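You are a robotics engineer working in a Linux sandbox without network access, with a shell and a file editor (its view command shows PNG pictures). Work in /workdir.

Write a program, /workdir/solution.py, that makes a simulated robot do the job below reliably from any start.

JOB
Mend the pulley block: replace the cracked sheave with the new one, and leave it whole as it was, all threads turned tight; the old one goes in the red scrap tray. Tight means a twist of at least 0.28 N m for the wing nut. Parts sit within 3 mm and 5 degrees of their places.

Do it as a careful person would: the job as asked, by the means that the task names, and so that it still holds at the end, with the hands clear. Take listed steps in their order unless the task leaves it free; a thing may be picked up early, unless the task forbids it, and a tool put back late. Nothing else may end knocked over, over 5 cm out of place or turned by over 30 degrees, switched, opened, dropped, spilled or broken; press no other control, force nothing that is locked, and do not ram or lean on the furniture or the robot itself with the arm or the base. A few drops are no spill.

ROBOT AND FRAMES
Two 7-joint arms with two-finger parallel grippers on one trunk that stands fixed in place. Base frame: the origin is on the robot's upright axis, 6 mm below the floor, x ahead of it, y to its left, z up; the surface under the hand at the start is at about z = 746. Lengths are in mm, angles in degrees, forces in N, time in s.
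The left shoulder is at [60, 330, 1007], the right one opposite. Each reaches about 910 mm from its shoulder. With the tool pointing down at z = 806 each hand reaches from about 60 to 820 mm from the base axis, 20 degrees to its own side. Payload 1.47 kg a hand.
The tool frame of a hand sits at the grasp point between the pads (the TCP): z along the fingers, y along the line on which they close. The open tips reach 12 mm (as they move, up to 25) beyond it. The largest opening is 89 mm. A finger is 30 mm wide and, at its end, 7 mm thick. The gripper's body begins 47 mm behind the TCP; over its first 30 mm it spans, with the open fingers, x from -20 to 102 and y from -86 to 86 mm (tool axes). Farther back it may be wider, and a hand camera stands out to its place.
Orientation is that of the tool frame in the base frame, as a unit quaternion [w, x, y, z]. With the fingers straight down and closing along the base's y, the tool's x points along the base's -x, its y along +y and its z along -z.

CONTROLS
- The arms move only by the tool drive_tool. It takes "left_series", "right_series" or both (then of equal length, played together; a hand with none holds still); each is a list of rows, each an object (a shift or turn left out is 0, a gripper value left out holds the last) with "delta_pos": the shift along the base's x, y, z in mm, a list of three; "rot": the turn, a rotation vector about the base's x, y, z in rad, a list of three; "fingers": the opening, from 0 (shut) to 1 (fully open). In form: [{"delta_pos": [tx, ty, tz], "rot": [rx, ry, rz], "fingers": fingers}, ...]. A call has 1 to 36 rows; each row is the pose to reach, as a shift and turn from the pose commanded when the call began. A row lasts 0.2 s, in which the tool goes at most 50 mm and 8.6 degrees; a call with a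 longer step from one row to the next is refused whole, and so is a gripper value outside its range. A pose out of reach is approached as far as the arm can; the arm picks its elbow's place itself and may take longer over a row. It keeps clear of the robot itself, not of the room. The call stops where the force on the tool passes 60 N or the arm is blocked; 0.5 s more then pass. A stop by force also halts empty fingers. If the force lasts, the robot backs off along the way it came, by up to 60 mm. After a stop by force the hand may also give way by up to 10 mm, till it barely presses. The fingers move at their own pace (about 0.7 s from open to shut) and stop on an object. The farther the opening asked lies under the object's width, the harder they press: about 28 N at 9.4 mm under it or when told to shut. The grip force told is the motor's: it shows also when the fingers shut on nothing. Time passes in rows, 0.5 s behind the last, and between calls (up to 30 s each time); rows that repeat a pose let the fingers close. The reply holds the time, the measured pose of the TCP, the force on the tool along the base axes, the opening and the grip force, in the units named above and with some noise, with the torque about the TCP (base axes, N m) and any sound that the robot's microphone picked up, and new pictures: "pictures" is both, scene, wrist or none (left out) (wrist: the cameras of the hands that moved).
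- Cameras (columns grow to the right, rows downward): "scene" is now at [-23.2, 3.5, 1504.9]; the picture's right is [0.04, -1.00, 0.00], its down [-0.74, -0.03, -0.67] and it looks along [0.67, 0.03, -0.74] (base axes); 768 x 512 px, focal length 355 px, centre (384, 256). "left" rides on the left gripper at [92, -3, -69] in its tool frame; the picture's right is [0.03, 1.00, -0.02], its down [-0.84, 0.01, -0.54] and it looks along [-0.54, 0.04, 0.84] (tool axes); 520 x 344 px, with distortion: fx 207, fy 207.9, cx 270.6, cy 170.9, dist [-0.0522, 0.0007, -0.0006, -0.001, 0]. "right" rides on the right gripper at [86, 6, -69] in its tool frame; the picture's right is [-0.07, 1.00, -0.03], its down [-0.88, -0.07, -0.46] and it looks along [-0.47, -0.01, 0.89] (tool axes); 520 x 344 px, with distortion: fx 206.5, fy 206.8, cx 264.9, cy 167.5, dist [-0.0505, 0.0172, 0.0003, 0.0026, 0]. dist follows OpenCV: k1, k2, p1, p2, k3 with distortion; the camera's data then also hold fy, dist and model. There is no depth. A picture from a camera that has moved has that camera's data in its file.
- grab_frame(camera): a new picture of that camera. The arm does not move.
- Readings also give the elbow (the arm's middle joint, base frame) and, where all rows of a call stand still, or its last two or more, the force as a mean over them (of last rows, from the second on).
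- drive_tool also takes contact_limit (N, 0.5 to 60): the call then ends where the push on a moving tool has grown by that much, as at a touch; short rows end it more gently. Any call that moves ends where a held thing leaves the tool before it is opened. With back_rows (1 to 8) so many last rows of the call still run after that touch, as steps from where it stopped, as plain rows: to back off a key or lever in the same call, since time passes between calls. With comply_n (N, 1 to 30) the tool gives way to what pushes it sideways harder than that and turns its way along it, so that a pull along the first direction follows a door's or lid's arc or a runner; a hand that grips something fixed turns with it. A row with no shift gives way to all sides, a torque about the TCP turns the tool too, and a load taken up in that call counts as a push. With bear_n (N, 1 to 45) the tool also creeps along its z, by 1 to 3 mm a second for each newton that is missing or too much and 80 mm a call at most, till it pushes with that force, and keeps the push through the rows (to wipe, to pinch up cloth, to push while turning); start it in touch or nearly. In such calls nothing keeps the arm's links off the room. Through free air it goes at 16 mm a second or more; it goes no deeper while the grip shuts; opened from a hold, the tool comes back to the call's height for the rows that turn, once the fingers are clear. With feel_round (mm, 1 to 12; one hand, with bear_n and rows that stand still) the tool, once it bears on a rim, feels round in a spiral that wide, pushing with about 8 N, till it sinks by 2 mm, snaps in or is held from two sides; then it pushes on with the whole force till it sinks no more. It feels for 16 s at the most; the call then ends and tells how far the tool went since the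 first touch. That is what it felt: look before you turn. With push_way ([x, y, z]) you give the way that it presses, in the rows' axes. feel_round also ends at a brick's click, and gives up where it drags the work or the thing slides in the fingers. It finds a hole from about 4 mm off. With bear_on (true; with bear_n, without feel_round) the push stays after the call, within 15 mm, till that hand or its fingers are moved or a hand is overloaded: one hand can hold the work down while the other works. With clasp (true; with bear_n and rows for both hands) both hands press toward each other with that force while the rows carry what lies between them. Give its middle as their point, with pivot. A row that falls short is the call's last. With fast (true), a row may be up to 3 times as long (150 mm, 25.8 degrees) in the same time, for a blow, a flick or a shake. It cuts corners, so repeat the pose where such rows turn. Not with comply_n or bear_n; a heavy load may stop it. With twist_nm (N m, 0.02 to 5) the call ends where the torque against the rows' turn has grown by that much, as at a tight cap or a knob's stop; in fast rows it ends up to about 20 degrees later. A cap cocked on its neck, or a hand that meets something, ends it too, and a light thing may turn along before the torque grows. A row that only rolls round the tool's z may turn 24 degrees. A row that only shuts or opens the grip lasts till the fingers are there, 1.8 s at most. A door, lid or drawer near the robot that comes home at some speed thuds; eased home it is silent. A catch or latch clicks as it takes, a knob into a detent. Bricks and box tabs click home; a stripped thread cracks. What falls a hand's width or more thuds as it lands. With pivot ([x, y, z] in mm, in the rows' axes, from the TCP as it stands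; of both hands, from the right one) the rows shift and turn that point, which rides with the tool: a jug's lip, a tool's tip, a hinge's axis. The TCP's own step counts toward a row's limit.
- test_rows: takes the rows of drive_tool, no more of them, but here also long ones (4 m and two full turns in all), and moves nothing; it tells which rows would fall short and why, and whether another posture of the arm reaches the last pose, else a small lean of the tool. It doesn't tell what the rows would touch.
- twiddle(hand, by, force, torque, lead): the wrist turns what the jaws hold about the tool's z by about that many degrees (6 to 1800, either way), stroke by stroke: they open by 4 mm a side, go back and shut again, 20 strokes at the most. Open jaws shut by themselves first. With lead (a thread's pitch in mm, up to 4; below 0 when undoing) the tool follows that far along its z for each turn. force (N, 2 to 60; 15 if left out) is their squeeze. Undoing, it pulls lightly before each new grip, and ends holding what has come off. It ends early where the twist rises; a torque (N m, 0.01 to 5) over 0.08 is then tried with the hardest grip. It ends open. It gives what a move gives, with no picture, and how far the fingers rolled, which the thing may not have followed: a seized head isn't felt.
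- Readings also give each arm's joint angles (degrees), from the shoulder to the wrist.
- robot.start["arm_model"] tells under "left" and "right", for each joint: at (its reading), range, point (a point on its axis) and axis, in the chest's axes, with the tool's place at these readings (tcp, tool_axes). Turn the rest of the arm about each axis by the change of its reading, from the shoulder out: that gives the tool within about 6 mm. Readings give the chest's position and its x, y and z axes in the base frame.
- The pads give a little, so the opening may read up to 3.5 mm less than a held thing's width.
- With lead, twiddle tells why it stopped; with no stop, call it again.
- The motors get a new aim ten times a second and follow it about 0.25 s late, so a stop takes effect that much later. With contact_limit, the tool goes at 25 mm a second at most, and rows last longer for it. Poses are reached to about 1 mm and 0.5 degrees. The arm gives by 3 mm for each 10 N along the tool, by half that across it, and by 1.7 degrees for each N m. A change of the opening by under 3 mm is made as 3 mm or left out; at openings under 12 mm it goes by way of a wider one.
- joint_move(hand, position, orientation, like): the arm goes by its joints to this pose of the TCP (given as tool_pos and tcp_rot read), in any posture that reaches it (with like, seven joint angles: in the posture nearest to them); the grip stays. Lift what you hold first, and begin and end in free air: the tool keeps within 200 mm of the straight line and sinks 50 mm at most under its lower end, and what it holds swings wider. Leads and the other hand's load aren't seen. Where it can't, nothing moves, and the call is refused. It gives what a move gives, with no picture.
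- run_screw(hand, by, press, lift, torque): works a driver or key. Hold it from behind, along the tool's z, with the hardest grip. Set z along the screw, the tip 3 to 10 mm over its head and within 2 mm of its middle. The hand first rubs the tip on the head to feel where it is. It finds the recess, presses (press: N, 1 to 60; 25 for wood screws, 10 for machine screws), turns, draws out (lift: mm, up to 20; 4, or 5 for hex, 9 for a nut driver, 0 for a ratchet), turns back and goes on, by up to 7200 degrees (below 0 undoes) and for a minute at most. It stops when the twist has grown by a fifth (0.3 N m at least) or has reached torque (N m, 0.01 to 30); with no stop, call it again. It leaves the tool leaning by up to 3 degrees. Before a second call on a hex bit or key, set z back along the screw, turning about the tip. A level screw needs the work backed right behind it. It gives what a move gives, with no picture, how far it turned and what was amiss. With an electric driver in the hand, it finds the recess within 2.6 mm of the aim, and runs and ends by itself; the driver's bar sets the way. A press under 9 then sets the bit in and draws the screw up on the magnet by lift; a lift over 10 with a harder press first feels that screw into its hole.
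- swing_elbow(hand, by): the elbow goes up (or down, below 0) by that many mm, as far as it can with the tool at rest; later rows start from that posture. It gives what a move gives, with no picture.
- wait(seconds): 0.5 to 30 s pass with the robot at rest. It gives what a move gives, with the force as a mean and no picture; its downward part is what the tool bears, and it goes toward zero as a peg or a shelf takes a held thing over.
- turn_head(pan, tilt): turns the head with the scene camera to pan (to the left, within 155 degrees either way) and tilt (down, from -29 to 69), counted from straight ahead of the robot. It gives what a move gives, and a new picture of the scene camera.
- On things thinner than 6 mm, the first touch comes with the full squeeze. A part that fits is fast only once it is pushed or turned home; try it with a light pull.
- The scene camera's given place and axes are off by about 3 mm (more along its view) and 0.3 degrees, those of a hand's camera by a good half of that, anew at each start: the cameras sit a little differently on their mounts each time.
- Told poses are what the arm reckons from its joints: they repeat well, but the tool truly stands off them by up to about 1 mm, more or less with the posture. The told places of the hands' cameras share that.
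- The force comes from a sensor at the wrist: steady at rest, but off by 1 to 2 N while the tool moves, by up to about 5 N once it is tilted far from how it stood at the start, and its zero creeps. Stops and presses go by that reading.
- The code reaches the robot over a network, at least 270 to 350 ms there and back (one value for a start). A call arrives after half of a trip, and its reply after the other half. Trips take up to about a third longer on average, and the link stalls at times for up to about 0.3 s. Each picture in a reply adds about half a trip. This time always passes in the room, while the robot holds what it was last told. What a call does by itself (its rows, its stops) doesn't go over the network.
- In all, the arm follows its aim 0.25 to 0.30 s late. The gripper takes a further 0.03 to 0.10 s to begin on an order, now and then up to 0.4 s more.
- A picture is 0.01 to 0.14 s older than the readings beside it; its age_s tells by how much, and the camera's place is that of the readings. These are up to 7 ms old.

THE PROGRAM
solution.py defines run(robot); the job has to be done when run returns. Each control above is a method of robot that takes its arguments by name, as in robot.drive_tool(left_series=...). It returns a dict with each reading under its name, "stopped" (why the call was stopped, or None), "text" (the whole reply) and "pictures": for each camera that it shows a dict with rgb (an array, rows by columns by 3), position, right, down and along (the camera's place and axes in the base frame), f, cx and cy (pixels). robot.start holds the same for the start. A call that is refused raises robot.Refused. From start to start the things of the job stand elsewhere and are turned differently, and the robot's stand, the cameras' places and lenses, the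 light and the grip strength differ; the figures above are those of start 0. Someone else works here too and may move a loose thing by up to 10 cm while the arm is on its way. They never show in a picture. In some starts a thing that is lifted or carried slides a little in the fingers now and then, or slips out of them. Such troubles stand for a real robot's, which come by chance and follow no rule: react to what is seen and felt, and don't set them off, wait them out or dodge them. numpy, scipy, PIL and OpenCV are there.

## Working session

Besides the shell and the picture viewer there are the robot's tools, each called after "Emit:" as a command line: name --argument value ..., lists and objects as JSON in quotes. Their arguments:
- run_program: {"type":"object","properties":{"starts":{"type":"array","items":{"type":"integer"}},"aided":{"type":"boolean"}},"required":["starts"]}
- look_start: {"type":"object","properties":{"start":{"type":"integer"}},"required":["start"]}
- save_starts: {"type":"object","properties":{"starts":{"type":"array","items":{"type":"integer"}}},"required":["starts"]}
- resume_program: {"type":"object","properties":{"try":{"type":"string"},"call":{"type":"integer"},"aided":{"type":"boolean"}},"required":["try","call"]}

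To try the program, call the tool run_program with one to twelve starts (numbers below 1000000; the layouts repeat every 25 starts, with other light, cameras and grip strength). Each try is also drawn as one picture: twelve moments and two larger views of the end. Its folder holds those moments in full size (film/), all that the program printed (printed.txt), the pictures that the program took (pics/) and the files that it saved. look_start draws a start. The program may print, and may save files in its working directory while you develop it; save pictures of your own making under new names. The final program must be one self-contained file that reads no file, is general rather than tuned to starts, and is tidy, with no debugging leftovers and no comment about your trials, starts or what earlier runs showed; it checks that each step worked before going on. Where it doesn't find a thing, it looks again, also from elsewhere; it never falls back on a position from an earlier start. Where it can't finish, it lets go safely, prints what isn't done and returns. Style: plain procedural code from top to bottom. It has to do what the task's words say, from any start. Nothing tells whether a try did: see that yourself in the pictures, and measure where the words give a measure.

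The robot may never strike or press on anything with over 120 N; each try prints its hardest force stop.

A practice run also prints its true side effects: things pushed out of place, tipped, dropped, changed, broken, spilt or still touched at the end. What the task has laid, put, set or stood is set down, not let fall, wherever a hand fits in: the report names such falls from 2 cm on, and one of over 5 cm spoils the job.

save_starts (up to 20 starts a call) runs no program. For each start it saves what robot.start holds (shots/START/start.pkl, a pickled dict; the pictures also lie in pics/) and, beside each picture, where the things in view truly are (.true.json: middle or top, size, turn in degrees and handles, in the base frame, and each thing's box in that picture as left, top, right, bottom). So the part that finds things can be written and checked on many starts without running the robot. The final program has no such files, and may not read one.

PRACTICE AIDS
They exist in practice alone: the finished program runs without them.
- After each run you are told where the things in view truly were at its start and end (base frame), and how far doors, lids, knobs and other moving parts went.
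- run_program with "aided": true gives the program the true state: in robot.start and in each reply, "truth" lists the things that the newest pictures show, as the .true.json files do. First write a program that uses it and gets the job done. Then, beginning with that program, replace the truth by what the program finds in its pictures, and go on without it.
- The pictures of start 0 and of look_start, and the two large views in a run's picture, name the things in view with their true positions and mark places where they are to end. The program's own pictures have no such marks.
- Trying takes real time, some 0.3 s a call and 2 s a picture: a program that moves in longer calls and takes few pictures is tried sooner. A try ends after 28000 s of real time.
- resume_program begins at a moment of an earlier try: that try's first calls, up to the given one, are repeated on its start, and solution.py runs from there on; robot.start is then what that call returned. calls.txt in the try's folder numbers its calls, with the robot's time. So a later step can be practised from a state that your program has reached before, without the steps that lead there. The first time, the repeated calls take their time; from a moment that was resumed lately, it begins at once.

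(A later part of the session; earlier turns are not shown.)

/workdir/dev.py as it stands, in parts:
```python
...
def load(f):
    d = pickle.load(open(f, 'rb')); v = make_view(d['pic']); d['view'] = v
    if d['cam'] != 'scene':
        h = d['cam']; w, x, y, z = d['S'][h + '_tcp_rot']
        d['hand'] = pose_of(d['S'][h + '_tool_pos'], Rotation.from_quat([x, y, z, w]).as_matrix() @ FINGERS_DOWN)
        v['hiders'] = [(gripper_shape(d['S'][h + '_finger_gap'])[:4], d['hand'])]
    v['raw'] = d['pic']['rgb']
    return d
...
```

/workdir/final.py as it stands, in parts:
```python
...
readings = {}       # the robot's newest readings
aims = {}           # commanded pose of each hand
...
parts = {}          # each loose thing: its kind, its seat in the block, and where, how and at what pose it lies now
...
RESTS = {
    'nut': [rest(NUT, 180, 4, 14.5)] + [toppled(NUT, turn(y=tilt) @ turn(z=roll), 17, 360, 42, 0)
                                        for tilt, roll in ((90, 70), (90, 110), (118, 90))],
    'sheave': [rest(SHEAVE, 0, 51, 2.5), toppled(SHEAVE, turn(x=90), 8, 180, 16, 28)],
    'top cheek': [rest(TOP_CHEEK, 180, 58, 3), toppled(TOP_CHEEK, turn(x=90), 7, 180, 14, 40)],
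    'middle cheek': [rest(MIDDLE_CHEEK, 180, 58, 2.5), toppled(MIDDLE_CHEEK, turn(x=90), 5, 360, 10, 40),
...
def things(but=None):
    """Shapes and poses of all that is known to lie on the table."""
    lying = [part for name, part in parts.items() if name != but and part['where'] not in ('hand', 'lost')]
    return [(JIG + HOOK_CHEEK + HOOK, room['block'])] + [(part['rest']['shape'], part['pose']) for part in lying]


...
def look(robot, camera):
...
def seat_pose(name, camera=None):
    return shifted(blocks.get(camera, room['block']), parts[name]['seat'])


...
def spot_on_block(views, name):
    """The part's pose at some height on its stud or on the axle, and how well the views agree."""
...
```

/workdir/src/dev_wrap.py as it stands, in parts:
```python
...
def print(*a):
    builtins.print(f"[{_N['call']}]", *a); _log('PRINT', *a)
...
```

```bash
cd /workdir && sed -n 980,1424p solution.py
```

```text
        raise Setback('there is no way to take it')
    return min(plans, key=lambda plan: plan[0])[1:]


def locate(robot, name, wanted):
    """Bring a hand over a part, the wanted one if it reaches, and see exactly how the part lies."""
    part = parts[name]
    for _ in range(4):
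        fallen = part['where'] in ('lost', 'askew') or (part['where'] == 'tray' and part['failed'])
        if fallen:
            hunt(robot, name)
        before = dict(part)
        if part['where'] == 'block':
            hand = block_hand(name)
        else:
            hand = wanted if spare_reach(wanted, make_pose(part['pose'][:3] + 100 * UP)) > 5 else nearer_hand(part['pose'])
        go_home(robot, OTHER[hand])
        if part['where'] in ('askew', 'tray'):
            return hand
        rise = max(room['block'][2] + ABOVE_STUDS - part['pose'][2], 35) if part['where'] == 'block' else 50
        grasp = plan_grasp(hand, name)[0]
        travel(robot, hand, make_pose([*part['pose'][:2], grasp[2] + rise], grasp[3]), OPEN)
        if not spot(look(robot, hand), name, part['pose'], 130):
            part.update(before, where='askew' if fallen and before['where'] == 'table' else 'lost')
        if part['where'] == 'askew' or (part['where'] == before['where'] and part['rest'] is before['rest']
                                        and np.linalg.norm(part['pose'][:2] - before['pose'][:2]) < 12):
            return hand
    raise Setback('it could not be seen clearly')


def lift(robot, hand, rise):
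    """Raise the held part; if something else comes up with it, put both back."""
    start, tare = aims[hand], held[hand]['tare']
    if weigh(robot, hand, 8) - tare > 2.6 or weigh(robot, hand, max(rise - 8, 4)) - tare > 2.6:
        lower(robot, hand, start[2], limit=10)
        release(hand, 'lost')
        raise Setback('it is caught on something')


def pick_up(robot, hand, name):
    """Take a part that has just been seen, and lift it clear."""
    part = parts[name]
    grasp, gap = plan_grasp(hand, name)
    rise = room['block'][2] + ABOVE_STUDS - part['pose'][2] if part['where'] == 'block' else ABOVE_PARTS
    part['failed'].append(grasp)
    travel(robot, hand, shifted(grasp, max(rise, 50) * UP), gap)
    tare = -readings[hand + '_force'][2]
    if move(robot, hand, grasp, step=5, contact_limit=6):
        if aims[hand][2] > grasp[2] + 3.5:
            raise Setback('the fingers met something on the way down')
        move(robot, hand, raised(aims[hand], 1))
    set_gap(robot, hand, 0)
    if not 2.5 < readings[hand + '_finger_gap'] < gap - 4:
        raise Setback('the fingers did not close on it')
    hold(hand, name, tare)
    lift(robot, hand, rise)
    part['failed'].clear()


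def hand_over(robot, giver):
    """Stand a toppled part up: hold it out to the other hand, which takes it from its upper side."""
    taker, load = OTHER[giver], held[giver]
    part = parts[load['name']]
    way, (foot, axes) = RESTS[part['kind']][0], part['rest']['toppled']
    foot, axes = within(foot, load['grasp']), axes_of(load['grasp']).T @ axes
    x, y, z = axes[:, 2]
    place, heading = np.array([480, 0, room['block'][2] + 220]), 105 * SIDE[taker]
    yaw = heading - (math.degrees(math.atan2(y, x)) if z > -0.75 else 180)
    lean = -turn(z=heading)[:2, 1] * math.degrees(math.acos(max(z, -1))) / 2
    giving = make_pose(place, nearest_yaw(yaw, middle_yaw(giver, place), 360), lean)
    at = pose_of(placed(foot, giving), axes_of(giving) @ axes)
    gap, middle = way['width'] + 20, middle_yaw(taker, place)
    in_the_way, options = KDTree(placed(gripper_points(load['width']), giving)), []
    for spin in range(0, 360, 180 if 'cheek' in part['kind'] else 10):
        for along in (0, -42, 42) if 'cheek' in part['kind'] else (0,):
            pose = pose_of(placed([along, 0, grasp_height(way)], at), axes_of(at) @ turn(z=spin), middle)
            clearance = in_the_way.query(placed(gripper_points(gap), pose))[0].min()
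            parallel = abs(axes_of(pose)[:, 1] @ axes_of(giving)[:, 1])
            options.append((abs(pose[3] - middle) + abs(along) + 1000 * parallel - 25 * min(clearance, 10), pose))
    taking = min(options, key=lambda option: option[0])[1]
    travel(robot, giver, giving)
    travel(robot, taker, shifted(taking, 60 * UP), gap)
    if not move(robot, taker, taking, step=5, contact_limit=6):
        set_gap(robot, taker, 0)
    if gaps[taker] == 0 and 2.5 < readings[taker + '_finger_gap'] < gap - 4:
        del held[giver]
        part.update(rest=way, pose=at)
        hold(taker, load['name'], 0)
        held[taker]['width'] = way['width']
    empty = taker if giver in held else giver
    set_gap(robot, empty, min(OPEN, readings[empty + '_finger_gap'] + 16))
    move(robot, empty, shifted(aims[empty], 80 * UP), step=15)
    go_home(robot, empty)
    if empty == taker:
        raise Setback('the other hand did not get hold of it')


def level_pose(hand, point, yaw):
    """Hand pose with this yaw that rests the held part level on a point."""
    load = held[hand]
    axes = axes_of(load['grasp'])
    pose = pose_of(np.zeros(3), turn(z=yaw - pose_of(point, axes)[3]) @ axes, yaw)
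    points = placed(load['points'], pose)
    pose[:3] = point - np.append((points.min(0) + points.max(0))[:2] / 2, placed(hand_points(hand, 0), pose)[:, 2].min())
    return pose


def free_spot(hand, wanted):
    """Hand pose for setting the held part down on bare table, near the block and where the wanted hand reaches it.
    A hand that has to lean does so sideways, where the wrist moves most freely."""
    load, table = held[hand], room['block'][2]
    upright = not parts[load['name']]['rest']['toppled']
    heights = height_map()
    taken = ((heights > table + 1) | (room['bare'] == 0)).astype(np.uint8)
    clearance = cv2.distanceTransform(1 - taken, cv2.DIST_L2, 5) * MAP_CELL
    heights, points = cv2.dilate(heights, disc(22)), hand_points(hand, OPEN)
    heights[heights < table + 1] = 0
    sideways, forward = np.abs(level_pose(hand, UP, 0)[4:])
    options = []
    for point in level_grid([520, 0, table], 26, 20).reshape(-1, 3):
        if point[0] < 380 or read_map(clearance, point) < 45 or spare_reach(wanted, make_pose(point + 100 * UP)) < 20:
            continue
        middle = middle_yaw(hand, point)
        if max(sideways, forward) < 20:
            yaw = np.clip(aims[hand][3] if upright else middle + load['grasp'][3], middle - 110, middle + 110)
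        else:
            yaw = middle + SIDE[hand] * (22 if sideways > max(forward, 25) else -80)
        pose = level_pose(hand, point, yaw)
        if not 15 < spare_reach(hand, raised(pose, 60)) < 320 or headroom(heights, points, pose) < 0:
            continue
        outline = placed(load['points'], pose)[:, :2]
        route = np.linspace(0, room['block'][:2] - point[:2], 16)
        length, covered = np.linalg.norm(route[-1]), read_map(taken, outline + route[:, None]).max(1).mean()
        margin = read_map(clearance, outline).min()
        options.append((length * (1 + 2 * covered) + 15 * max(0, 60 - margin), pose))
    if not options:
        raise Setback('there is no free place on the table')
    return min(options, key=lambda option: option[0])[1]


def set_down(robot, hand, pose, where):
    """Lower the held part from above this pose until it rests, and let it go."""
    if not lower(robot, hand, pose[2] - 14, limit=5):
        raise Setback('it met no surface')
    if aims[hand][2] > pose[2] + 10 + 10 * held[hand].get('misses', 0):
        held[hand]['misses'] = held[hand].get('misses', 0) + 1
        paint(room['bare'], [map_cells(placed(held[hand]['points'], pose))], 0)
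        raise Setback('it came down on something else')
    gap = held[hand]['width'] + 12
    release(hand, where)
    set_gap(robot, hand, gap)
    move(robot, hand, reaching(hand, shifted(aims[hand], 45 * UP)), step=15)


def park(robot, hand, wanted):
    pose = free_spot(hand, wanted)
    travel(robot, hand, raised(pose, ABOVE_PARTS))
    set_down(robot, hand, pose, 'table')


def tray_pose(hand):
    """Hand pose that rests the held sheave in the middle of the tray, with room to open the fingers."""
    floor, maps, options = parts['tray']['pose'][:3] + 3.5 * UP, widened_maps(), []
    for yaw in middle_yaw(hand, floor) + np.arange(-120, 121, 10):
        pose = reaching(hand, level_pose(hand, floor, yaw), 60)
        pose = raised(pose, floor[2] + 0.5 - placed(hand_points(hand, 0), pose)[:, 2].min())
        cost = abs(yaw - aims[hand][3]) / 20 + 100 * abs(axes_of(pose)[2, 1])
        options.append((cost + crowding(maps, hand_points(hand, held[hand]['width'] + 12), pose), pose))
    return min(options, key=lambda option: option[0])[1]


def lay_in_tray(robot, hand, name):
    tray = parts['tray']
    for _ in range(4):
        before = tray['pose']
        travel(robot, hand, raised(tray_pose(hand), 70))
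        if not (spot(look(robot, hand), 'tray', before, 150) or spot(look(robot, 'scene'), 'tray', before, 150)):
            tray['where'] = 'lost'
            break
        if np.linalg.norm(tray['pose'][:2] - before[:2]) < 20:
            pose = tray_pose(hand)
            travel(robot, hand, raised(pose, 40))
            set_down(robot, hand, pose, 'tray')
            return
    raise Setback('the tray is not where it was')


def check_tray(robot, hand, name):
    """Make sure that the sheave which the hand has just let go lies inside the tray."""
    move(robot, hand, reaching(hand, raised(aims[hand], 25)), OPEN)
    view = look(robot, hand)
    laid_at = parts[name]['pose']
    guesses = [(make_pose([x, y, room['block'][2] + 3.5]), 1) for x, y in circle(6, *laid_at[:2], 6) + [laid_at[:2]]]
    pose, match = best_fit(view, SHEAVE, guesses, [4, 4, 1, 0, 0, 0])
    spot(view, 'tray', parts['tray']['pose'], 150)
    parts[name].update(where='tray' if match > 0.4 and in_tray(pose) else 'lost', pose=pose)


def slide_on(robot, hand, name):
    """Lower the held sheave or cheek over the axle into its seat."""
    pose = seat_grasp(hand, name)
    top = raised(pose, ABOVE_STUDS - parts[name]['seat'][2])
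    travel(robot, hand, top)
    lower(robot, hand, pose[2] - 4)
    if aims[hand][2] > pose[2] + 5:
        feel_round(robot, hand, 10, 5)
        lower(robot, hand, pose[2] - 4, limit=8)
    if aims[hand][2] > pose[2] + 6:
        move(robot, hand, raised(aims[hand], top[2] + 5 - aims[hand][2]), step=8)
        raise Setback('it did not go down over the axle')
    gap = held[hand]['width'] + 14
    release(hand, 'block')
    set_gap(robot, hand, gap)
    move(robot, hand, top, step=20)


# ---------------------------------------------------------------- wing nuts

def nut_pose(hand, name, height, yaw):
    """Hand pose for turning a nut that stands this high above the top cheek."""
    pose = raised(seat_grasp(hand, name), height)
    pose[3] = yaw
    return pose


def straddle_nut(robot, hand, name, first_yaw):
    """Put the open fingers round the wings of a nut on its stud, at a yaw within half a turn after first_yaw."""
    height = float(np.clip(parts[name]['pose'][2] - seat_pose(name, hand)[2], 0, 8))
    pose = nut_pose(hand, name, height, first_yaw + (parts[name]['pose'][3] - first_yaw) % 180)
    travel(robot, hand, raised(pose, 25), NUT_FREE)
    move(robot, hand, raised(pose, 12))
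    if lower(robot, hand, pose[2]):
        raise Setback('the fingers met something on the way down')
    return height


def regrip(robot, hand, pose, gap):
    """Let go of the wings, roll back to this pose, and close on them again."""
    play(robot, hand, [(aims[hand], gaps[hand]), (aims[hand], NUT_FREE)] + line(aims[hand], pose, NUT_FREE) + [(pose, gap)])


def on_thread(robot, hand, tare):
    """Pull lightly on the gripped nut; if the thread holds it, go back and tell so."""
    start = aims[hand]
    if weigh(robot, hand, 4) - tare > 2.2 or weigh(robot, hand, 4) - tare > 2:
        move(robot, hand, start, step=4)
        return True
    return False


def unscrew(robot, hand, name):
    """Undo a nut by half turns, and lift it off its stud."""
    middle = middle_yaw(hand, seat_pose(name))
    height = straddle_nut(robot, hand, name, middle - 110)
    tare = weigh(robot, hand)
    set_gap(robot, hand, NUT_SLOT)
    for _ in range(22):
        height = min(height + PITCH * (middle + 90 - aims[hand][3]) / 360, 9)
        move(robot, hand, nut_pose(hand, name, height, middle + 90))
        if gaps[hand] == 0:
            if readings[hand + '_finger_gap'] < 2:
                raise Setback('the fingers did not close on it')
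            if not on_thread(robot, hand, tare):
                parts[name]['pose'] = make_pose(seat_pose(name, hand)[:3] + (height + 8) * UP, aims[hand][3])
                hold(hand, name, tare)
                return
        regrip(robot, hand, nut_pose(hand, name, height, middle - 90), 0 if height > 7.3 else NUT_SLOT)
    raise Setback('it did not come off its stud')


def start_nut(robot, hand, name):
    """Set the held nut on its stud and turn it until the thread holds it."""
    middle = middle_yaw(hand, seat_pose(name))
    pose = nut_pose(hand, name, 7.5, middle + 90)
    pose[:2] += (seat_pose(name, hand)[:3] - placed(held[hand]['foot'], pose))[:2]
    travel(robot, hand, raised(pose, 14))
    tare = weigh(robot, hand)
    for _ in range(3):
        move(robot, hand, raised(pose, 11))
        lower(robot, hand, pose[2] - 3, limit=5, step=1)
        if aims[hand][2] > pose[2] + 3:
            feel_round(robot, hand, 6, 3)
        move(robot, hand, nut_pose(hand, name, 6, aims[hand][3]))
        move(robot, hand, nut_pose(hand, name, 5.5, middle - 90))
        if on_thread(robot, hand, tare):
            release(hand, 'block')
            return
        move(robot, hand, raised(aims[hand], 5))
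    raise Setback('its thread did not take')


def tighten(robot, hand, name, height):
    """Run the nut down by half turns with loose fingers; then grip it firmly, which gives a true reading of the twist,
    and ease it up to the full one."""
    middle = middle_yaw(hand, seat_pose(name))
    for _ in range(20):
        yaw = aims[hand][3] + 180 * (aims[hand][3] < middle - 70)
        regrip(robot, hand, nut_pose(hand, name, height, yaw), NUT_FREE)
        tare = readings[hand + '_torque'][2]
        set_gap(robot, hand, NUT_SLOT)
        height = max(height - PITCH * (yaw - middle + 90) / 360, 0)
        for _ in range(30):
            twist, yaw = readings[hand + '_torque'][2] - tare, aims[hand][3]
            if twist >= TIGHT and gaps[hand] == 0:
                set_gap(robot, hand, NUT_FREE)
                parts[name]['twist'] = twist
                return
            if twist > 0.12 and yaw > middle - 120:
                step = np.clip((TIGHT + 0.03 - twist) / 0.025, 2, 8) if gaps[hand] == 0 else 1
                play(robot, hand, [(nut_pose(hand, name, height, yaw - step), 0)] * 3)
            elif yaw > middle - 88:
                end = nut_pose(hand, name, height, middle - 90)
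                play(robot, hand, line(aims[hand], end, NUT_SLOT, roll=7), twist_nm=0.15)
            else:
                break
    raise Setback('it did not come tight')


# ---------------------------------------------------------------- the job

def free_hands(robot):
    """Draw the hands up, unwind a cramped arm, and set down what is held."""
    clear = room['block'][2] + 180 if 'block' in room else 0
    for hand in SIDE:
        if hand in held and headroom(widened_maps()[1], held[hand]['points'], aims[hand]) < 4:
            lift(robot, hand, room['block'][2] + ABOVE_STUDS - placed(held[hand]['foot'], aims[hand])[2])
        if hand not in held and aims[hand][2] < clear - 10:
            set_gap(robot, hand, min(OPEN, max(NUT_FREE, readings[hand + '_finger_gap'] + 12)))
        for _ in range(6):
            if (hand not in held or cramped(hand)) and aims[hand][2] < clear - 10:
                with contextlib.suppress(Setback):
                    move(robot, hand, reaching(hand, raised(aims[hand], clear - aims[hand][2])), step=15)
        if cramped(hand):
            unwind(robot, hand)
        if hand in held:
            park(robot, hand, hand)


def withdraw(robot):
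    free_hands(robot)
    for hand in SIDE:
        go_home(robot, hand)
    return True


def persist(robot, what, step, *arguments, tries=14):
    """Repeat a step until it reports that its goal is reached, freeing the hands after each setback."""
    tangled = False
    for _ in range(tries):
        try:
            if tangled:
                free_hands(robot)
            tangled = False
            if step(robot, *arguments):
                return
        except (Setback, robot.Refused) as trouble:
            print(f'{what}: {trouble}')
            tangled = True
    raise Setback(f'gave up on: {what}')


def advance(robot, name, goal):
    """Look at a part and take it one step toward the table, the tray or the block. Tells whether it is there."""
    part = parts[name]
    for hand in SIDE:
        if wound_up(hand, 100):
            go_home(robot, hand)
    if goal == 'tray' and parts['tray']['where'] == 'lost':
        hunt(robot, 'tray')
    wanted = nearer_hand(parts['tray']['pose']) if goal == 'tray' else block_hand(name)
    hand = locate(robot, name, wanted)
    on_stud = part['kind'] == 'nut' and part['where'] == 'block'
    height = part['pose'][2] - seat_pose(name, hand)[2]
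    if part['where'] == goal and (goal != 'block' or height < 2.5 and ('twist' in part or not on_stud)):
        return True
    part.pop('twist', None)
    if on_stud and goal == 'block' and height < 5 and not part.pop('jammed', False):
        part['jammed'] = True
        tighten(robot, hand, name, straddle_nut(robot, hand, name, middle_yaw(hand, part['pose']) - 70))
        return False
    (unscrew if on_stud else pick_up)(robot, hand, name)
    load, way = held[hand], part['rest']
    well_held = abs(load['width'] - way['width']) < 3.5
    if well_held and can_pass(way, load['grasp']):
        hand_over(robot, hand)
        park(robot, OTHER[hand], wanted)
    elif hand == wanted and goal == 'tray' and not way['toppled'] and lean_of(load['grasp']) < 15:
        lay_in_tray(robot, hand, name)
        check_tray(robot, hand, name)
    elif hand != wanted or goal != 'block' or not (well_held and is_square(way, load['grasp'])):
        park(robot, hand, wanted)
    elif part['kind'] == 'nut':
        start_nut(robot, hand, name)
        tighten(robot, hand, name, 7)
    else:
        slide_on(robot, hand, name)
    return False


def bring(robot, name, goal):
    persist(robot, f'{name} to the {goal}', advance, name, goal)


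def inspect(robot, name):
    """See whether the uncovered sheave is the cracked one, by its colour beside that of the wooden spacers."""
    view = look(robot, locate(robot, name, block_hand(name)))
    wood = [(end * x, y, 18) for end in ENDS for x in (44, 50, 64) for y in (-16, -10, 10, 16)]
    pose = parts[name]['pose']
    parts[name]['cracked'] = sheave_tone(view, pose) < tone(view, placed(wood, pose)) - 0.7
    return True


def mend(robot):
    persist(robot, 'finding the things', lambda robot: survey(robot) or True, tries=3)
    taken_off = []
    for name in ('hook-end nut', 'tail-end nut', 'top cheek', 'upper sheave', 'middle cheek', 'lower sheave'):
        if name == 'upper sheave':
            persist(robot, 'looking at the upper sheave', inspect, name, tries=3)
        if name == 'lower sheave' or parts[name].get('cracked'):
            bring(robot, name, 'tray')
            parts['new sheave']['seat'], parts[name]['seat'] = parts[name]['seat'], None
            break
        bring(robot, name, 'table')
        taken_off.append(name)
    for name in ['new sheave'] + taken_off[::-1]:
        bring(robot, name, 'block')


def run(robot):
    for record in (readings, held, mounts, blocks, room, parts):
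        record.clear()
    readings.update(robot.start)
    for hand in SIDE:
        aims[hand], gaps[hand] = measured_pose(hand), OPEN
    try:
        mend(robot)
        twists = ' and '.join(f"{part['twist']:.2f}" for part in parts.values() if 'twist' in part)
        print(f'The block is mended, its nuts are tight at {twists} N m, and the cracked sheave is in the scrap tray.')
    except Setback as trouble:
        places = ', '.join(f"{name}: {part['where']}" for name, part in parts.items() if name != 'tray')
        print(f'The block is not mended; {trouble}. {places}')
    try:
        persist(robot, 'drawing the hands clear', withdraw, tries=5)
    except Setback as trouble:
        print(f'The hands are not clear; {trouble}.')
```

```bash
cd /workdir && ls runs/023_start207; for s in 200 201 202 203 205 206 207 208 209 210; do echo "== $s"; grep -E "TONE|SEAT|mended|slipped" runs/023_start$s/printed.txt | cut -c1-200 | tail -22 | grep -E "TONE|mended|slipped|new sheave"; done; cat src/dev_wrap.py
```

```text
calls.txt
film
film.png
log.txt
p004.pkl
p006.pkl
p008.pkl
p010.pkl
p016.pkl
p056.pkl
p058.pkl
p098.pkl
p100.pkl
p111.pkl
p113.pkl
p114.pkl
p116.pkl
p127.pkl
p129.pkl
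p138.pkl
p140.pkl
p142.pkl
p144.pkl
p155.pkl
p157.pkl
p170.pkl
p177.pkl
p183.pkl
p186.pkl
p197.pkl
p199.pkl
p210.pkl
p212.pkl
p223.pkl
p225.pkl
p236.pkl
p238.pkl
p293.pkl
p295.pkl
p352.pkl
pics
printed.txt
room.pkl
solution.py
== 200
[351] The block is mended, its nuts are tight at 0.50 and 0.60 N m, and the cracked sheave is in the scrap tray.
== 201
[328] The block is mended, its nuts are tight at 0.60 and 0.62 N m, and the cracked sheave is in the scrap tray.
== 202
[336] The block is mended, its nuts are tight at 0.58 and 0.52 N m, and the cracked sheave is in the scrap tray.
== 203
[353] The block is mended, its nuts are tight at 0.61 and 0.54 N m, and the cracked sheave is in the scrap tray.
== 205
[336] The block is mended, its nuts are tight at 0.58 and 0.53 N m, and the cracked sheave is in the scrap tray.
== 206
[338] The block is mended, its nuts are tight at 0.53 and 0.86 N m, and the cracked sheave is in the scrap tray.
== 207
[134] middle cheek to the table: it slipped out of the fingers
[352] The block is mended, its nuts are tight at 0.53 and 0.58 N m, and the cracked sheave is in the scrap tray.
== 208
[134] middle cheek to the table: it slipped out of the fingers
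[367] The block is mended, its nuts are tight at 0.59 and 0.52 N m, and the cracked sheave is in the scrap tray.
== 209
[346] The block is mended, its nuts are tight at 0.58 and 0.58 N m, and the cracked sheave is in the scrap tray.
== 210
[334] The block is mended, its nuts are tight at 0.56 and 0.55 N m, and the cracked sheave is in the scrap tray.


# ---- development wrapper
import builtins, pickle, traceback, time, sys
_N = {'pic': 0, 'call': 0, 'truth': None}
def _log(*a):
    with open('log.txt', 'a') as f: builtins.print(*a, file=f)
def print(*a):
    builtins.print(f"[{_N['call']}]", *a); _log('PRINT', *a)
def _f(v, k=1): return ' '.join(f'{x:.{k}f}' for x in v)
class _Robot:
    def __init__(s, r): s.r = r; s.start = r.start; s.Refused = r.Refused
    def __getattr__(s, n):
        def call(**k):
            r = getattr(s.r, n)(**k); _N['call'] += 1
            who = '<'.join(f.name for f in traceback.extract_stack()[-2:-6:-1] if f.name not in ('play', 'persist', 'bring', 'mend', 'advance'))
            if n == 'drive_tool':
                h = 'left' if 'left_series' in k else 'right'; readings.update(r)
                ex = [l[:150] for l in r['text'].split('\n') if not l.startswith(('left', 'right', 'chest', 'head', 'time')) or 'reach' in l]
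                ex = [e.split('; the commanded')[0].replace('the force on the tool changed by as much as was asked', 'TOUCH') for e in ex]
                _log(f"{_N['call']} {h[0]} {who} n{len(k[h + '_series'])} [{_f(measured_pose(h))}] g{r[h + '_finger_gap']}/{r[h + '_gripper_force']:.0f} F[{_f(r[h + '_force'])}] Tz{r[h + '_torque'][2]:.2f}", *ex, *([f"J[{_f(r[h + '_joint angles'][:7 if 'hand_over' in who else 3], 0)}]"] if 'travel' in who or 'home' in who else []))
            if n == 'joint_move': _log(_N['call'], 'JOINT', k['hand'], r[k['hand'] + '_joint angles'], r['stopped'], r['time'])
            for cam, pic in (r.get('pictures') or {}).items():
                _N['truth'] = r.get('truth')
                st = {n: dict(p, rest=[w is p['rest'] for w in RESTS[p['kind']]].index(True)) for n, p in parts.items()}
                pickle.dump({'pic': pic, 'cam': cam, 'S': {k: v for k, v in readings.items() if k not in ('pictures', 'truth')}, 'truth': r.get('truth'),
                             'state': dict(parts=st, held=held, mounts=mounts, blocks=blocks, aims=aims, gaps=gaps, room={'block': room.get('block')})}, open(f"p{_N['call']:03d}.pkl", 'wb'))
                _log(f"{_N['call']} PIC {cam} {who}")
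            return r
        return call
_spot = spot
def spot(view, name, near, radius):
    t = time.process_time(); ok = _spot(view, name, near, radius); p = parts[name]
    T = [x for x in _N['truth'] or [] if 'centre' in x and x['name'].split()[-1] == name.split()[-1]]
    x = min(T, key=lambda x: np.linalg.norm(np.array([*x['centre'][:2], x['foot_top_z'][0]]) - p['pose'][:3])) if T else None
    _log('   SPOT', name, ok, p['where'], [w is p['rest'] for w in RESTS[p['kind']]].index(True), f"[{_f(p['pose'])}]", f'{time.process_time() - t:.1f}s', x and (x['name'], x['centre'][:2], x['foot_top_z'][0], x['yaw'], x['tilt']))
    return ok
_sob = spot_on_block
def spot_on_block(views, name):
    r = _sob(views, name); _log('   SEAT', name, _f(r[0] - seat_pose(name, views[0]['camera'])), round(r[1], 2)); return r
_sf = spot_fallen
def spot_fallen(views, name, near, radius):
    t = time.process_time(); ok = _sf(views, name, near, radius); p = parts[name]
    T = [x for x in _N['truth'] or [] if 'centre' in x and x['name'].split()[-1] == name.split()[-1]]
    x = min(T, key=lambda x: np.linalg.norm(np.array([*x['centre'][:2], x['foot_top_z'][0]]) - p['pose'][:3])) if T else None
    _log('   FALLEN', name, ok, p['where'], [w is p['rest'] for w in RESTS[p['kind']]].index(True), f"[{_f(p['pose'])}]", f'{time.process_time() - t:.1f}s', x and (x['name'], x['centre'], x['yaw'], x['tilt']))
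    return ok
_mb = measure_block
def measure_block(robot, hand):
    _log('   ROUGH', _f(room['block'])); _mb(robot, hand); _log('   BLOCK', hand, _f(blocks[hand], 2), '|', _f(mounts[hand], 2))
_mt = map_table
def map_table(view):
    _mt(view); pickle.dump(room, open('room.pkl', 'wb'))
_tone = tone
def tone(view, points):
    t = _tone(view, points); _log('   TONE', round(t, 2)); return t
_bf = best_fit
def best_fit(view, shape, guesses, spread):
    r = _bf(view, shape, guesses, spread); _log('   BEST', traceback.extract_stack()[-2].name, round(r[1], 2)); return r
_bring = bring
def bring(robot, name, goal):
    _log('== BRING', name, goal); _bring(robot, name, goal)
_run = run
def run(robot):
    _run(_Robot(robot))
```

```bash
cd /workdir && awk 'length>120{print FILENAME":"FNR": "length}' src/[a-z]_*.py; python3 -m pyflakes final.py 2>&1 | head; python3 - <<'E'
import ast,re
src=open('/workdir/final.py').read()
t=ast.parse(src)
names=[]
for n in t.body:
    if isinstance(n,(ast.FunctionDef,ast.ClassDef)): names.append(n.name)
    if isinstance(n,ast.Assign):
        for x in n.targets: names.append(x.id)
for n in names:
    if len(re.findall(r'\b'+n+r'\b',src))<2: print('unused',n)
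for n in ast.walk(t):
    if isinstance(n,ast.FunctionDef):
        st={x.id for x in ast.walk(n) if isinstance(x,ast.Name) and isinstance(x.ctx,ast.Store)}|{a.arg for a in n.args.args}
        ld={x.id for x in ast.walk(n) if isinstance(x,ast.Name) and isinstance(x.ctx,ast.Load)}
        if st-ld-{'_'}: print(n.name,st-ld-{'_'})
E
```

```text
src/a_head.py:3: 121
src/b_shapes.py:130: 124
src/c_see.py:101: 124
src/d_map.py:34: 126
src/d_map.py:70: 122
src/d_map.py:75: 123
src/d_map.py:85: 130
src/d_map.py:93: 131
src/d_map.py:96: 138
src/d_map.py:99: 133
src/d_map.py:105: 147
src/e_arms.py:49: 121
src/f_find.py:18: 122
src/f_find.py:26: 122
src/f_find.py:130: 122
src/f_find.py:135: 123
src/f_find.py:143: 129
src/f_find.py:196: 121
src/f_find.py:198: 144
src/f_find.py:200: 128
src/g_handle.py:32: 122
src/g_handle.py:69: 133
src/g_handle.py:73: 123
src/g_handle.py:74: 131
src/g_handle.py:92: 123
src/g_handle.py:180: 121
src/h_nuts.py:24: 124
python3.13: No module named pyflakes
lay_in_tray {'name'}
```

```bash
cd /workdir && for s in 200 201 202 203 205 206 207 208 209 210; do echo "== $s"; grep -E "TONE|BEST|SEAT" runs/023_start$s/log.txt | sed 's/^ *//' | awk '{if($1=="SEAT"){printf "%s:%s(z%s) ",$2,$NF,$(NF-4)} else printf "%s ",$NF}'; echo; done
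```

```text
== 200
0.44 0.5 0.47 0.51 0.47 0.51 0.5 hook-end:0.58(z-0.2) tail-end:0.68(z-0.2) top:0.66(z-0.8) upper:0.69(z-0.3) 5.58 5.28 upper:0.68(z-0.4) middle:0.62(z-0.8) lower:0.63(z-0.6) 0.79 new:0.73(z-0.5) middle:0.6(z-0.6) upper:0.73(z-0.5) top:0.66(z-0.8) tail-end:0.66(z0.5) hook-end:0.45(z-0.9) 
== 201
0.35 0.43 0.42 0.42 hook-end:0.49(z-0.8) tail-end:0.43(z-0.4) top:0.5(z-0.5) upper:0.68(z-0.1) 5.91 5.57 upper:0.68(z-0.2) middle:0.45(z-0.1) lower:0.56(z-0.2) 0.73 new:0.7(z-0.1) middle:0.45(z-0.3) upper:0.67(z-0.3) top:0.48(z-0.5) tail-end:0.49(z0.0) hook-end:0.41(z-0.3) 
== 202
0.31 0.54 0.49 0.52 hook-end:0.59(z0.0) tail-end:0.58(z0.3) top:0.68(z-0.7) upper:0.69(z0.1) 5.47 5.53 upper:0.71(z0.1) middle:0.66(z-0.2) lower:0.69(z-0.3) 0.82 new:0.72(z-0.2) middle:0.65(z-0.4) upper:0.68(z-0.1) top:0.71(z-0.7) tail-end:0.63(z0.1) hook-end:0.61(z0.6) 
== 203
0.38 0.5 0.46 0.53 hook-end:0.66(z-0.1) tail-end:0.6(z0.1) top:0.7(z-0.5) upper:0.69(z0.2) 5.52 5.57 upper:0.69(z0.2) middle:0.66(z-0.1) lower:0.65(z-0.2) 0.7 new:0.7(z-0.4) middle:0.66(z-0.3) upper:0.69(z-0.1) top:0.67(z-0.2) tail-end:0.6(z0.6) hook-end:0.63(z0.4) 
== 205
0.23 0.49 0.43 0.42 hook-end:0.59(z-0.2) tail-end:0.64(z-1.6) top:0.63(z0.2) upper:0.74(z-0.3) 5.96 5.65 upper:0.73(z-0.3) middle:0.58(z-0.1) lower:0.6(z-0.7) 0.78 new:0.72(z-0.3) middle:0.58(z-0.2) upper:0.74(z-0.4) top:0.6(z-0.5) tail-end:0.52(z-0.9) hook-end:0.48(z-1.0) 
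== 206
0.39 0.44 0.55 0.45 hook-end:0.54(z-0.4) tail-end:0.53(z-0.6) top:0.59(z-1.6) upper:0.61(z-0.1) 5.56 5.82 upper:0.61(z-0.1) middle:0.54(z-1.3) lower:0.56(z-0.6) 0.77 new:0.68(z-0.4) middle:0.6(z-1.3) upper:0.62(z-0.3) top:0.67(z-1.6) tail-end:0.54(z0.7) hook-end:0.39(z0.4) 
== 207
0.36 0.53 0.52 0.51 hook-end:0.61(z-0.0) tail-end:0.57(z1.1) top:0.72(z-0.3) upper:0.72(z0.2) 5.57 5.61 upper:0.71(z0.3) middle:0.71(z-0.2) middle:0.61(z-0.1) middle:0.69(z-0.2) lower:0.7(z-0.4) 0.75 new:0.72(z-0.4) middle:0.69(z-0.3) upper:0.71(z0.0) top:0.73(z-0.5) tail-end:0.63(z0.1) hook-end:0.6(z-0.1) 
== 208
0.31 0.37 0.4 0.41 hook-end:0.49(z-0.1) tail-end:0.52(z0.3) top:0.53(z-0.2) upper:0.69(z0.7) 5.67 5.27 upper:0.68(z0.7) middle:0.48(z-0.8) middle:0.51(z-0.2) middle:0.48(z0.1) middle:0.44(z-0.2) middle:0.49(z-0.7) lower:0.58(z0.1) 0.79 new:0.65(z0.2) middle:0.52(z-1.4) upper:0.69(z0.6) top:0.58(z-0.9) tail-end:0.51(z0.8) hook-end:0.5(z0.3) 
== 209
0.37 0.51 0.46 0.48 0.5 0.44 0.45 hook-end:0.58(z-1.1) tail-end:0.68(z-0.2) top:0.68(z-0.2) upper:0.69(z-0.2) 5.28 5.46 upper:0.69(z-0.2) middle:0.63(z0.3) lower:0.65(z-0.4) 0.76 new:0.66(z-0.1) middle:0.66(z-0.0) upper:0.69(z-0.3) top:0.67(z-0.1) tail-end:0.62(z-0.1) hook-end:0.54(z0.2) 
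== 210
0.25 0.44 0.4 0.43 hook-end:0.53(z-0.3) tail-end:0.56(z-0.2) top:0.54(z-0.1) upper:0.59(z0.2) 5.25 5.36 upper:0.59(z0.2) middle:0.55(z-0.4) lower:0.57(z-0.6) 0.7 new:0.64(z-0.2) middle:0.58(z-0.5) upper:0.62(z0.3) top:0.61(z-0.1) tail-end:0.6(z-0.7) hook-end:0.41(z-0.3) 
```

View /workdir/runs/023_start207/film.png

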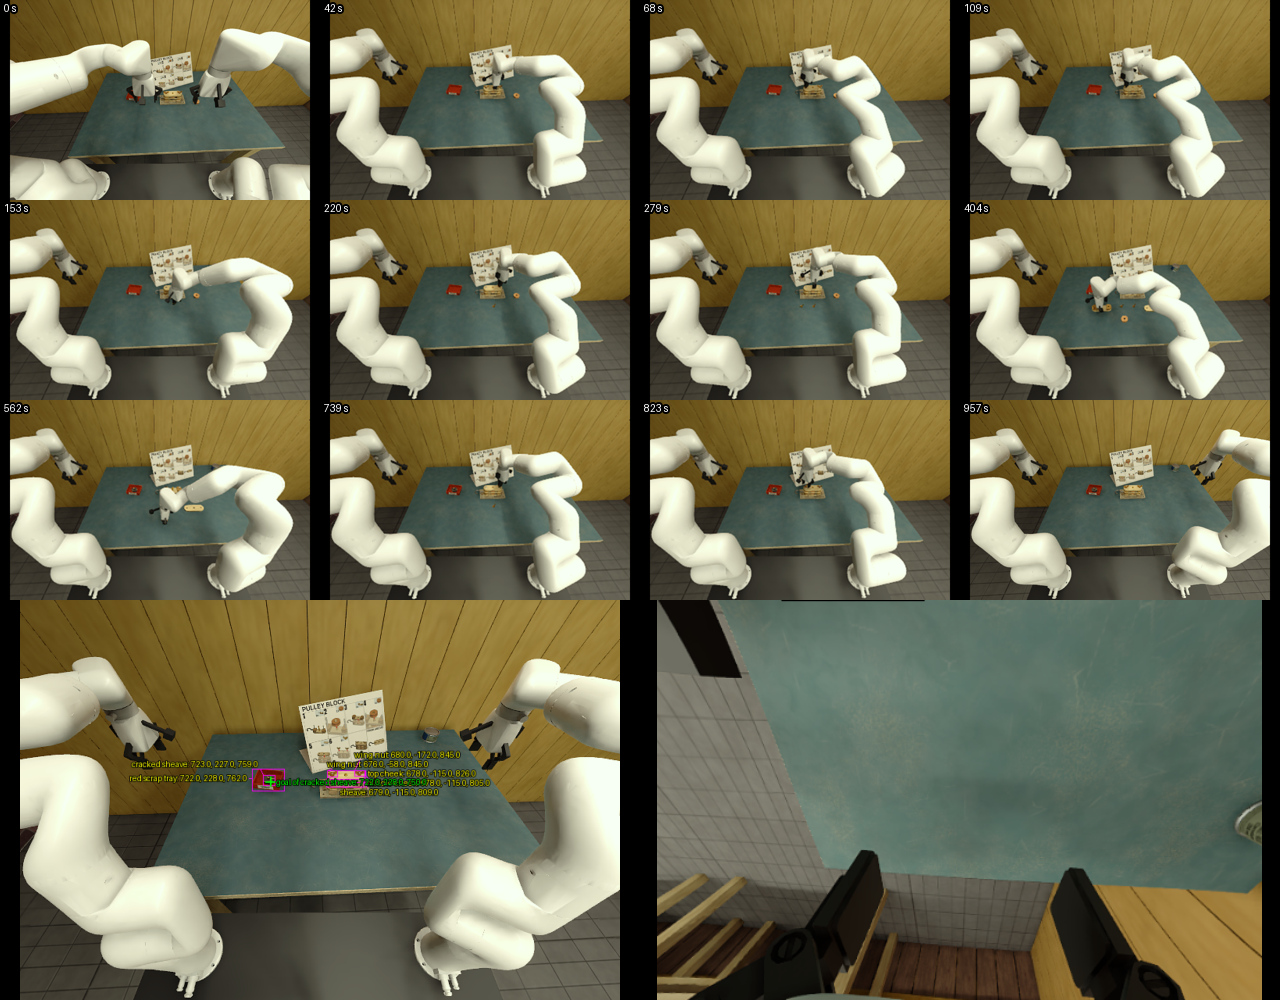

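```bash
cd /workdir && cat rs.py | head -40; cat > nutmargin.py <<'E'
import glob,pickle,sys,numpy as np
import final as F
from multiprocessing import Pool
def one(p):
    d=pickle.load(open(p,'rb'))
    if d['cam']=='scene': return []
    st=d['state']
    if 'hook-end nut' not in st['parts'] or st['held']: return []
    for k in ('parts','held','mounts','blocks','aims','gaps','room'):
        getattr(F,k).clear(); getattr(F,k).update(st[k])
    for n,q in F.parts.items(): q['rest']=F.RESTS[q['kind']][q['rest']]
    F.readings.clear(); F.readings.update(d['S'])
    class R:
        def grab_frame(s,camera): return {'pictures':{camera:d['pic']}}
    v=F.look(R(),d['cam'])
    out=[]
    if F.parts['top cheek']['where']!='block' or d['cam'] not in F.blocks: return []
    for n in ('hook-end nut','tail-end nut'):
        dist=np.linalg.norm(F.seat_pose(n)[:2]-F.aims[d['cam']][:2])
        if dist<130:
            vv=dict(v,hiders=v['hiders']+F.things(n))
            pose,m=F.spot_on_block([vv],n)
            out.append((F.parts[n]['where'],round(dist),round(m,2),p,n))
    return out
if __name__=='__main__':
    with Pool(8) as P: r=sum(P.map(one,sorted(glob.glob('runs/023_*/p[0-9]*.pkl'))),[])
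    for w in ('block','table'):
        for lo,hi in ((0,30),(30,80),(80,130)):
            print(w,lo,hi,sorted(float(x[2]) for x in r if x[0]==w and lo<=x[1]<hi))
    print([x for x in r if x[0]=='block' and x[1]<30 and x[2]<0.46])
E
nproc; time python3 nutmargin.py
```

```text
exec(open('/workdir/dev.py').read())
import time
def restore(f):
    d=load(f); st=d['state']
    for k,v in (('held',held),('mounts',mounts),('blocks',blocks),('aims',aims),('gaps',gaps)): v.clear(); v.update(st[k])
    room.update(pickle.load(open(os.path.dirname(f)+'/room.pkl','rb'))); readings.update(d['S'])
    parts.clear()
    for n,p in st['parts'].items(): parts[n]=dict(p,rest=RESTS[p['kind']][p['rest']])
    v=make_view(d['pic'],mounts.get(d['cam'],np.zeros(6))); v['raw']=d['pic']['rgb']; v['camera']=d['cam']
    if d['cam']!='scene': v['hiders']=[(gripper_shape(d['S'][d['cam']+'_finger_gap']),d['hand'])]
    return d,v
import re
def cases(pattern):
    for f in sorted(glob.glob(f'/workdir/runs/{pattern}/log.txt')):
        pics=[]
        for l in open(f):
            if ' PIC ' in l: pics.append(int(l.split()[0]))
            m=re.match(r' +FALLEN (.*) (True|False) ',l)
            if m: yield os.path.dirname(f),pics[-3:],m[1],m[2]=='True'
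def truth_of(L,name,near):
    T=[x for d,v in L for x in d['truth'] or [] if 'centre' in x and x['name']=={'upper sheave':'sheave','lower sheave':'cracked sheave'}.get(name,'wing nut' if 'nut' in name else name)]
    if 'nut' in name:
        o=[p['pose'] for n,p in parts.items() if 'nut' in n and n!=name][0]; T=[x for x in T if np.linalg.norm(x['centre'][:2]-o[:2])>12] or T
    return min(T,key=lambda x:np.linalg.norm(x['centre'][:2]-near[:2])) if T else None
def grid(ims,n):
    ims=ims+[ims[0]*0]*(-len(ims)%n); return np.vstack([np.hstack(ims[i:i+n]) for i in range(0,len(ims),n)])
2
block 0 30 [0.39, 0.41, 0.41, 0.43, 0.45, 0.48, 0.49, 0.49, 0.49, 0.5, 0.51, 0.52, 0.52, 0.53, 0.53, 0.54, 0.54, 0.54, 0.56, 0.57, 0.58, 0.58, 0.58, 0.59, 0.59, 0.6, 0.6, 0.6, 0.6, 0.61, 0.61, 0.62, 0.63, 0.63, 0.63, 0.64, 0.66, 0.66, 0.68, 0.68]
block 30 80 []
block 80 130 [0.39, 0.43, 0.44, 0.45, 0.46, 0.47, 0.48, 0.48, 0.52, 0.53, 0.54, 0.54, 0.56, 0.57, 0.57, 0.59, 0.6, 0.63, 0.66, 0.66]
table 0 30 []
table 30 80 [0.12, 0.13, 0.13, 0.14, 0.14, 0.14, 0.14, 0.15, 0.15, 0.15, 0.15, 0.15, 0.15, 0.15, 0.16, 0.16, 0.16, 0.16, 0.16, 0.16, 0.16, 0.17, 0.17, 0.17, 0.17, 0.17, 0.17, 0.17, 0.17, 0.18, 0.18, 0.18, 0.18, 0.19, 0.19, 0.2, 0.21, 0.21, 0.23, 0.24]
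table 80 130 [0.08, 0.1, 0.1, 0.1, 0.11, 0.11, 0.12, 0.13, 0.13, 0.13, 0.14, 0.15, 0.15, 0.16, 0.18, 0.18, 0.18, 0.2, 0.22, 0.23]
[('block', 0, np.float64(0.45), 'runs/023_start200/p351.pkl', 'hook-end nut'), ('block', 2, np.float64(0.43), 'runs/023_start201/p056.pkl', 'tail-end nut'), ('block', 0, np.float64(0.41), 'runs/023_start201/p328.pkl', 'hook-end nut'), ('block', 0, np.float64(0.39), 'runs/023_start206/p338.pkl', 'hook-end nut'), ('block', 0, np.float64(0.41), 'runs/023_start210/p334.pkl', 'hook-end nut')]
real	0m45.181s
user	1m27.256s
sys	0m0.520s
```

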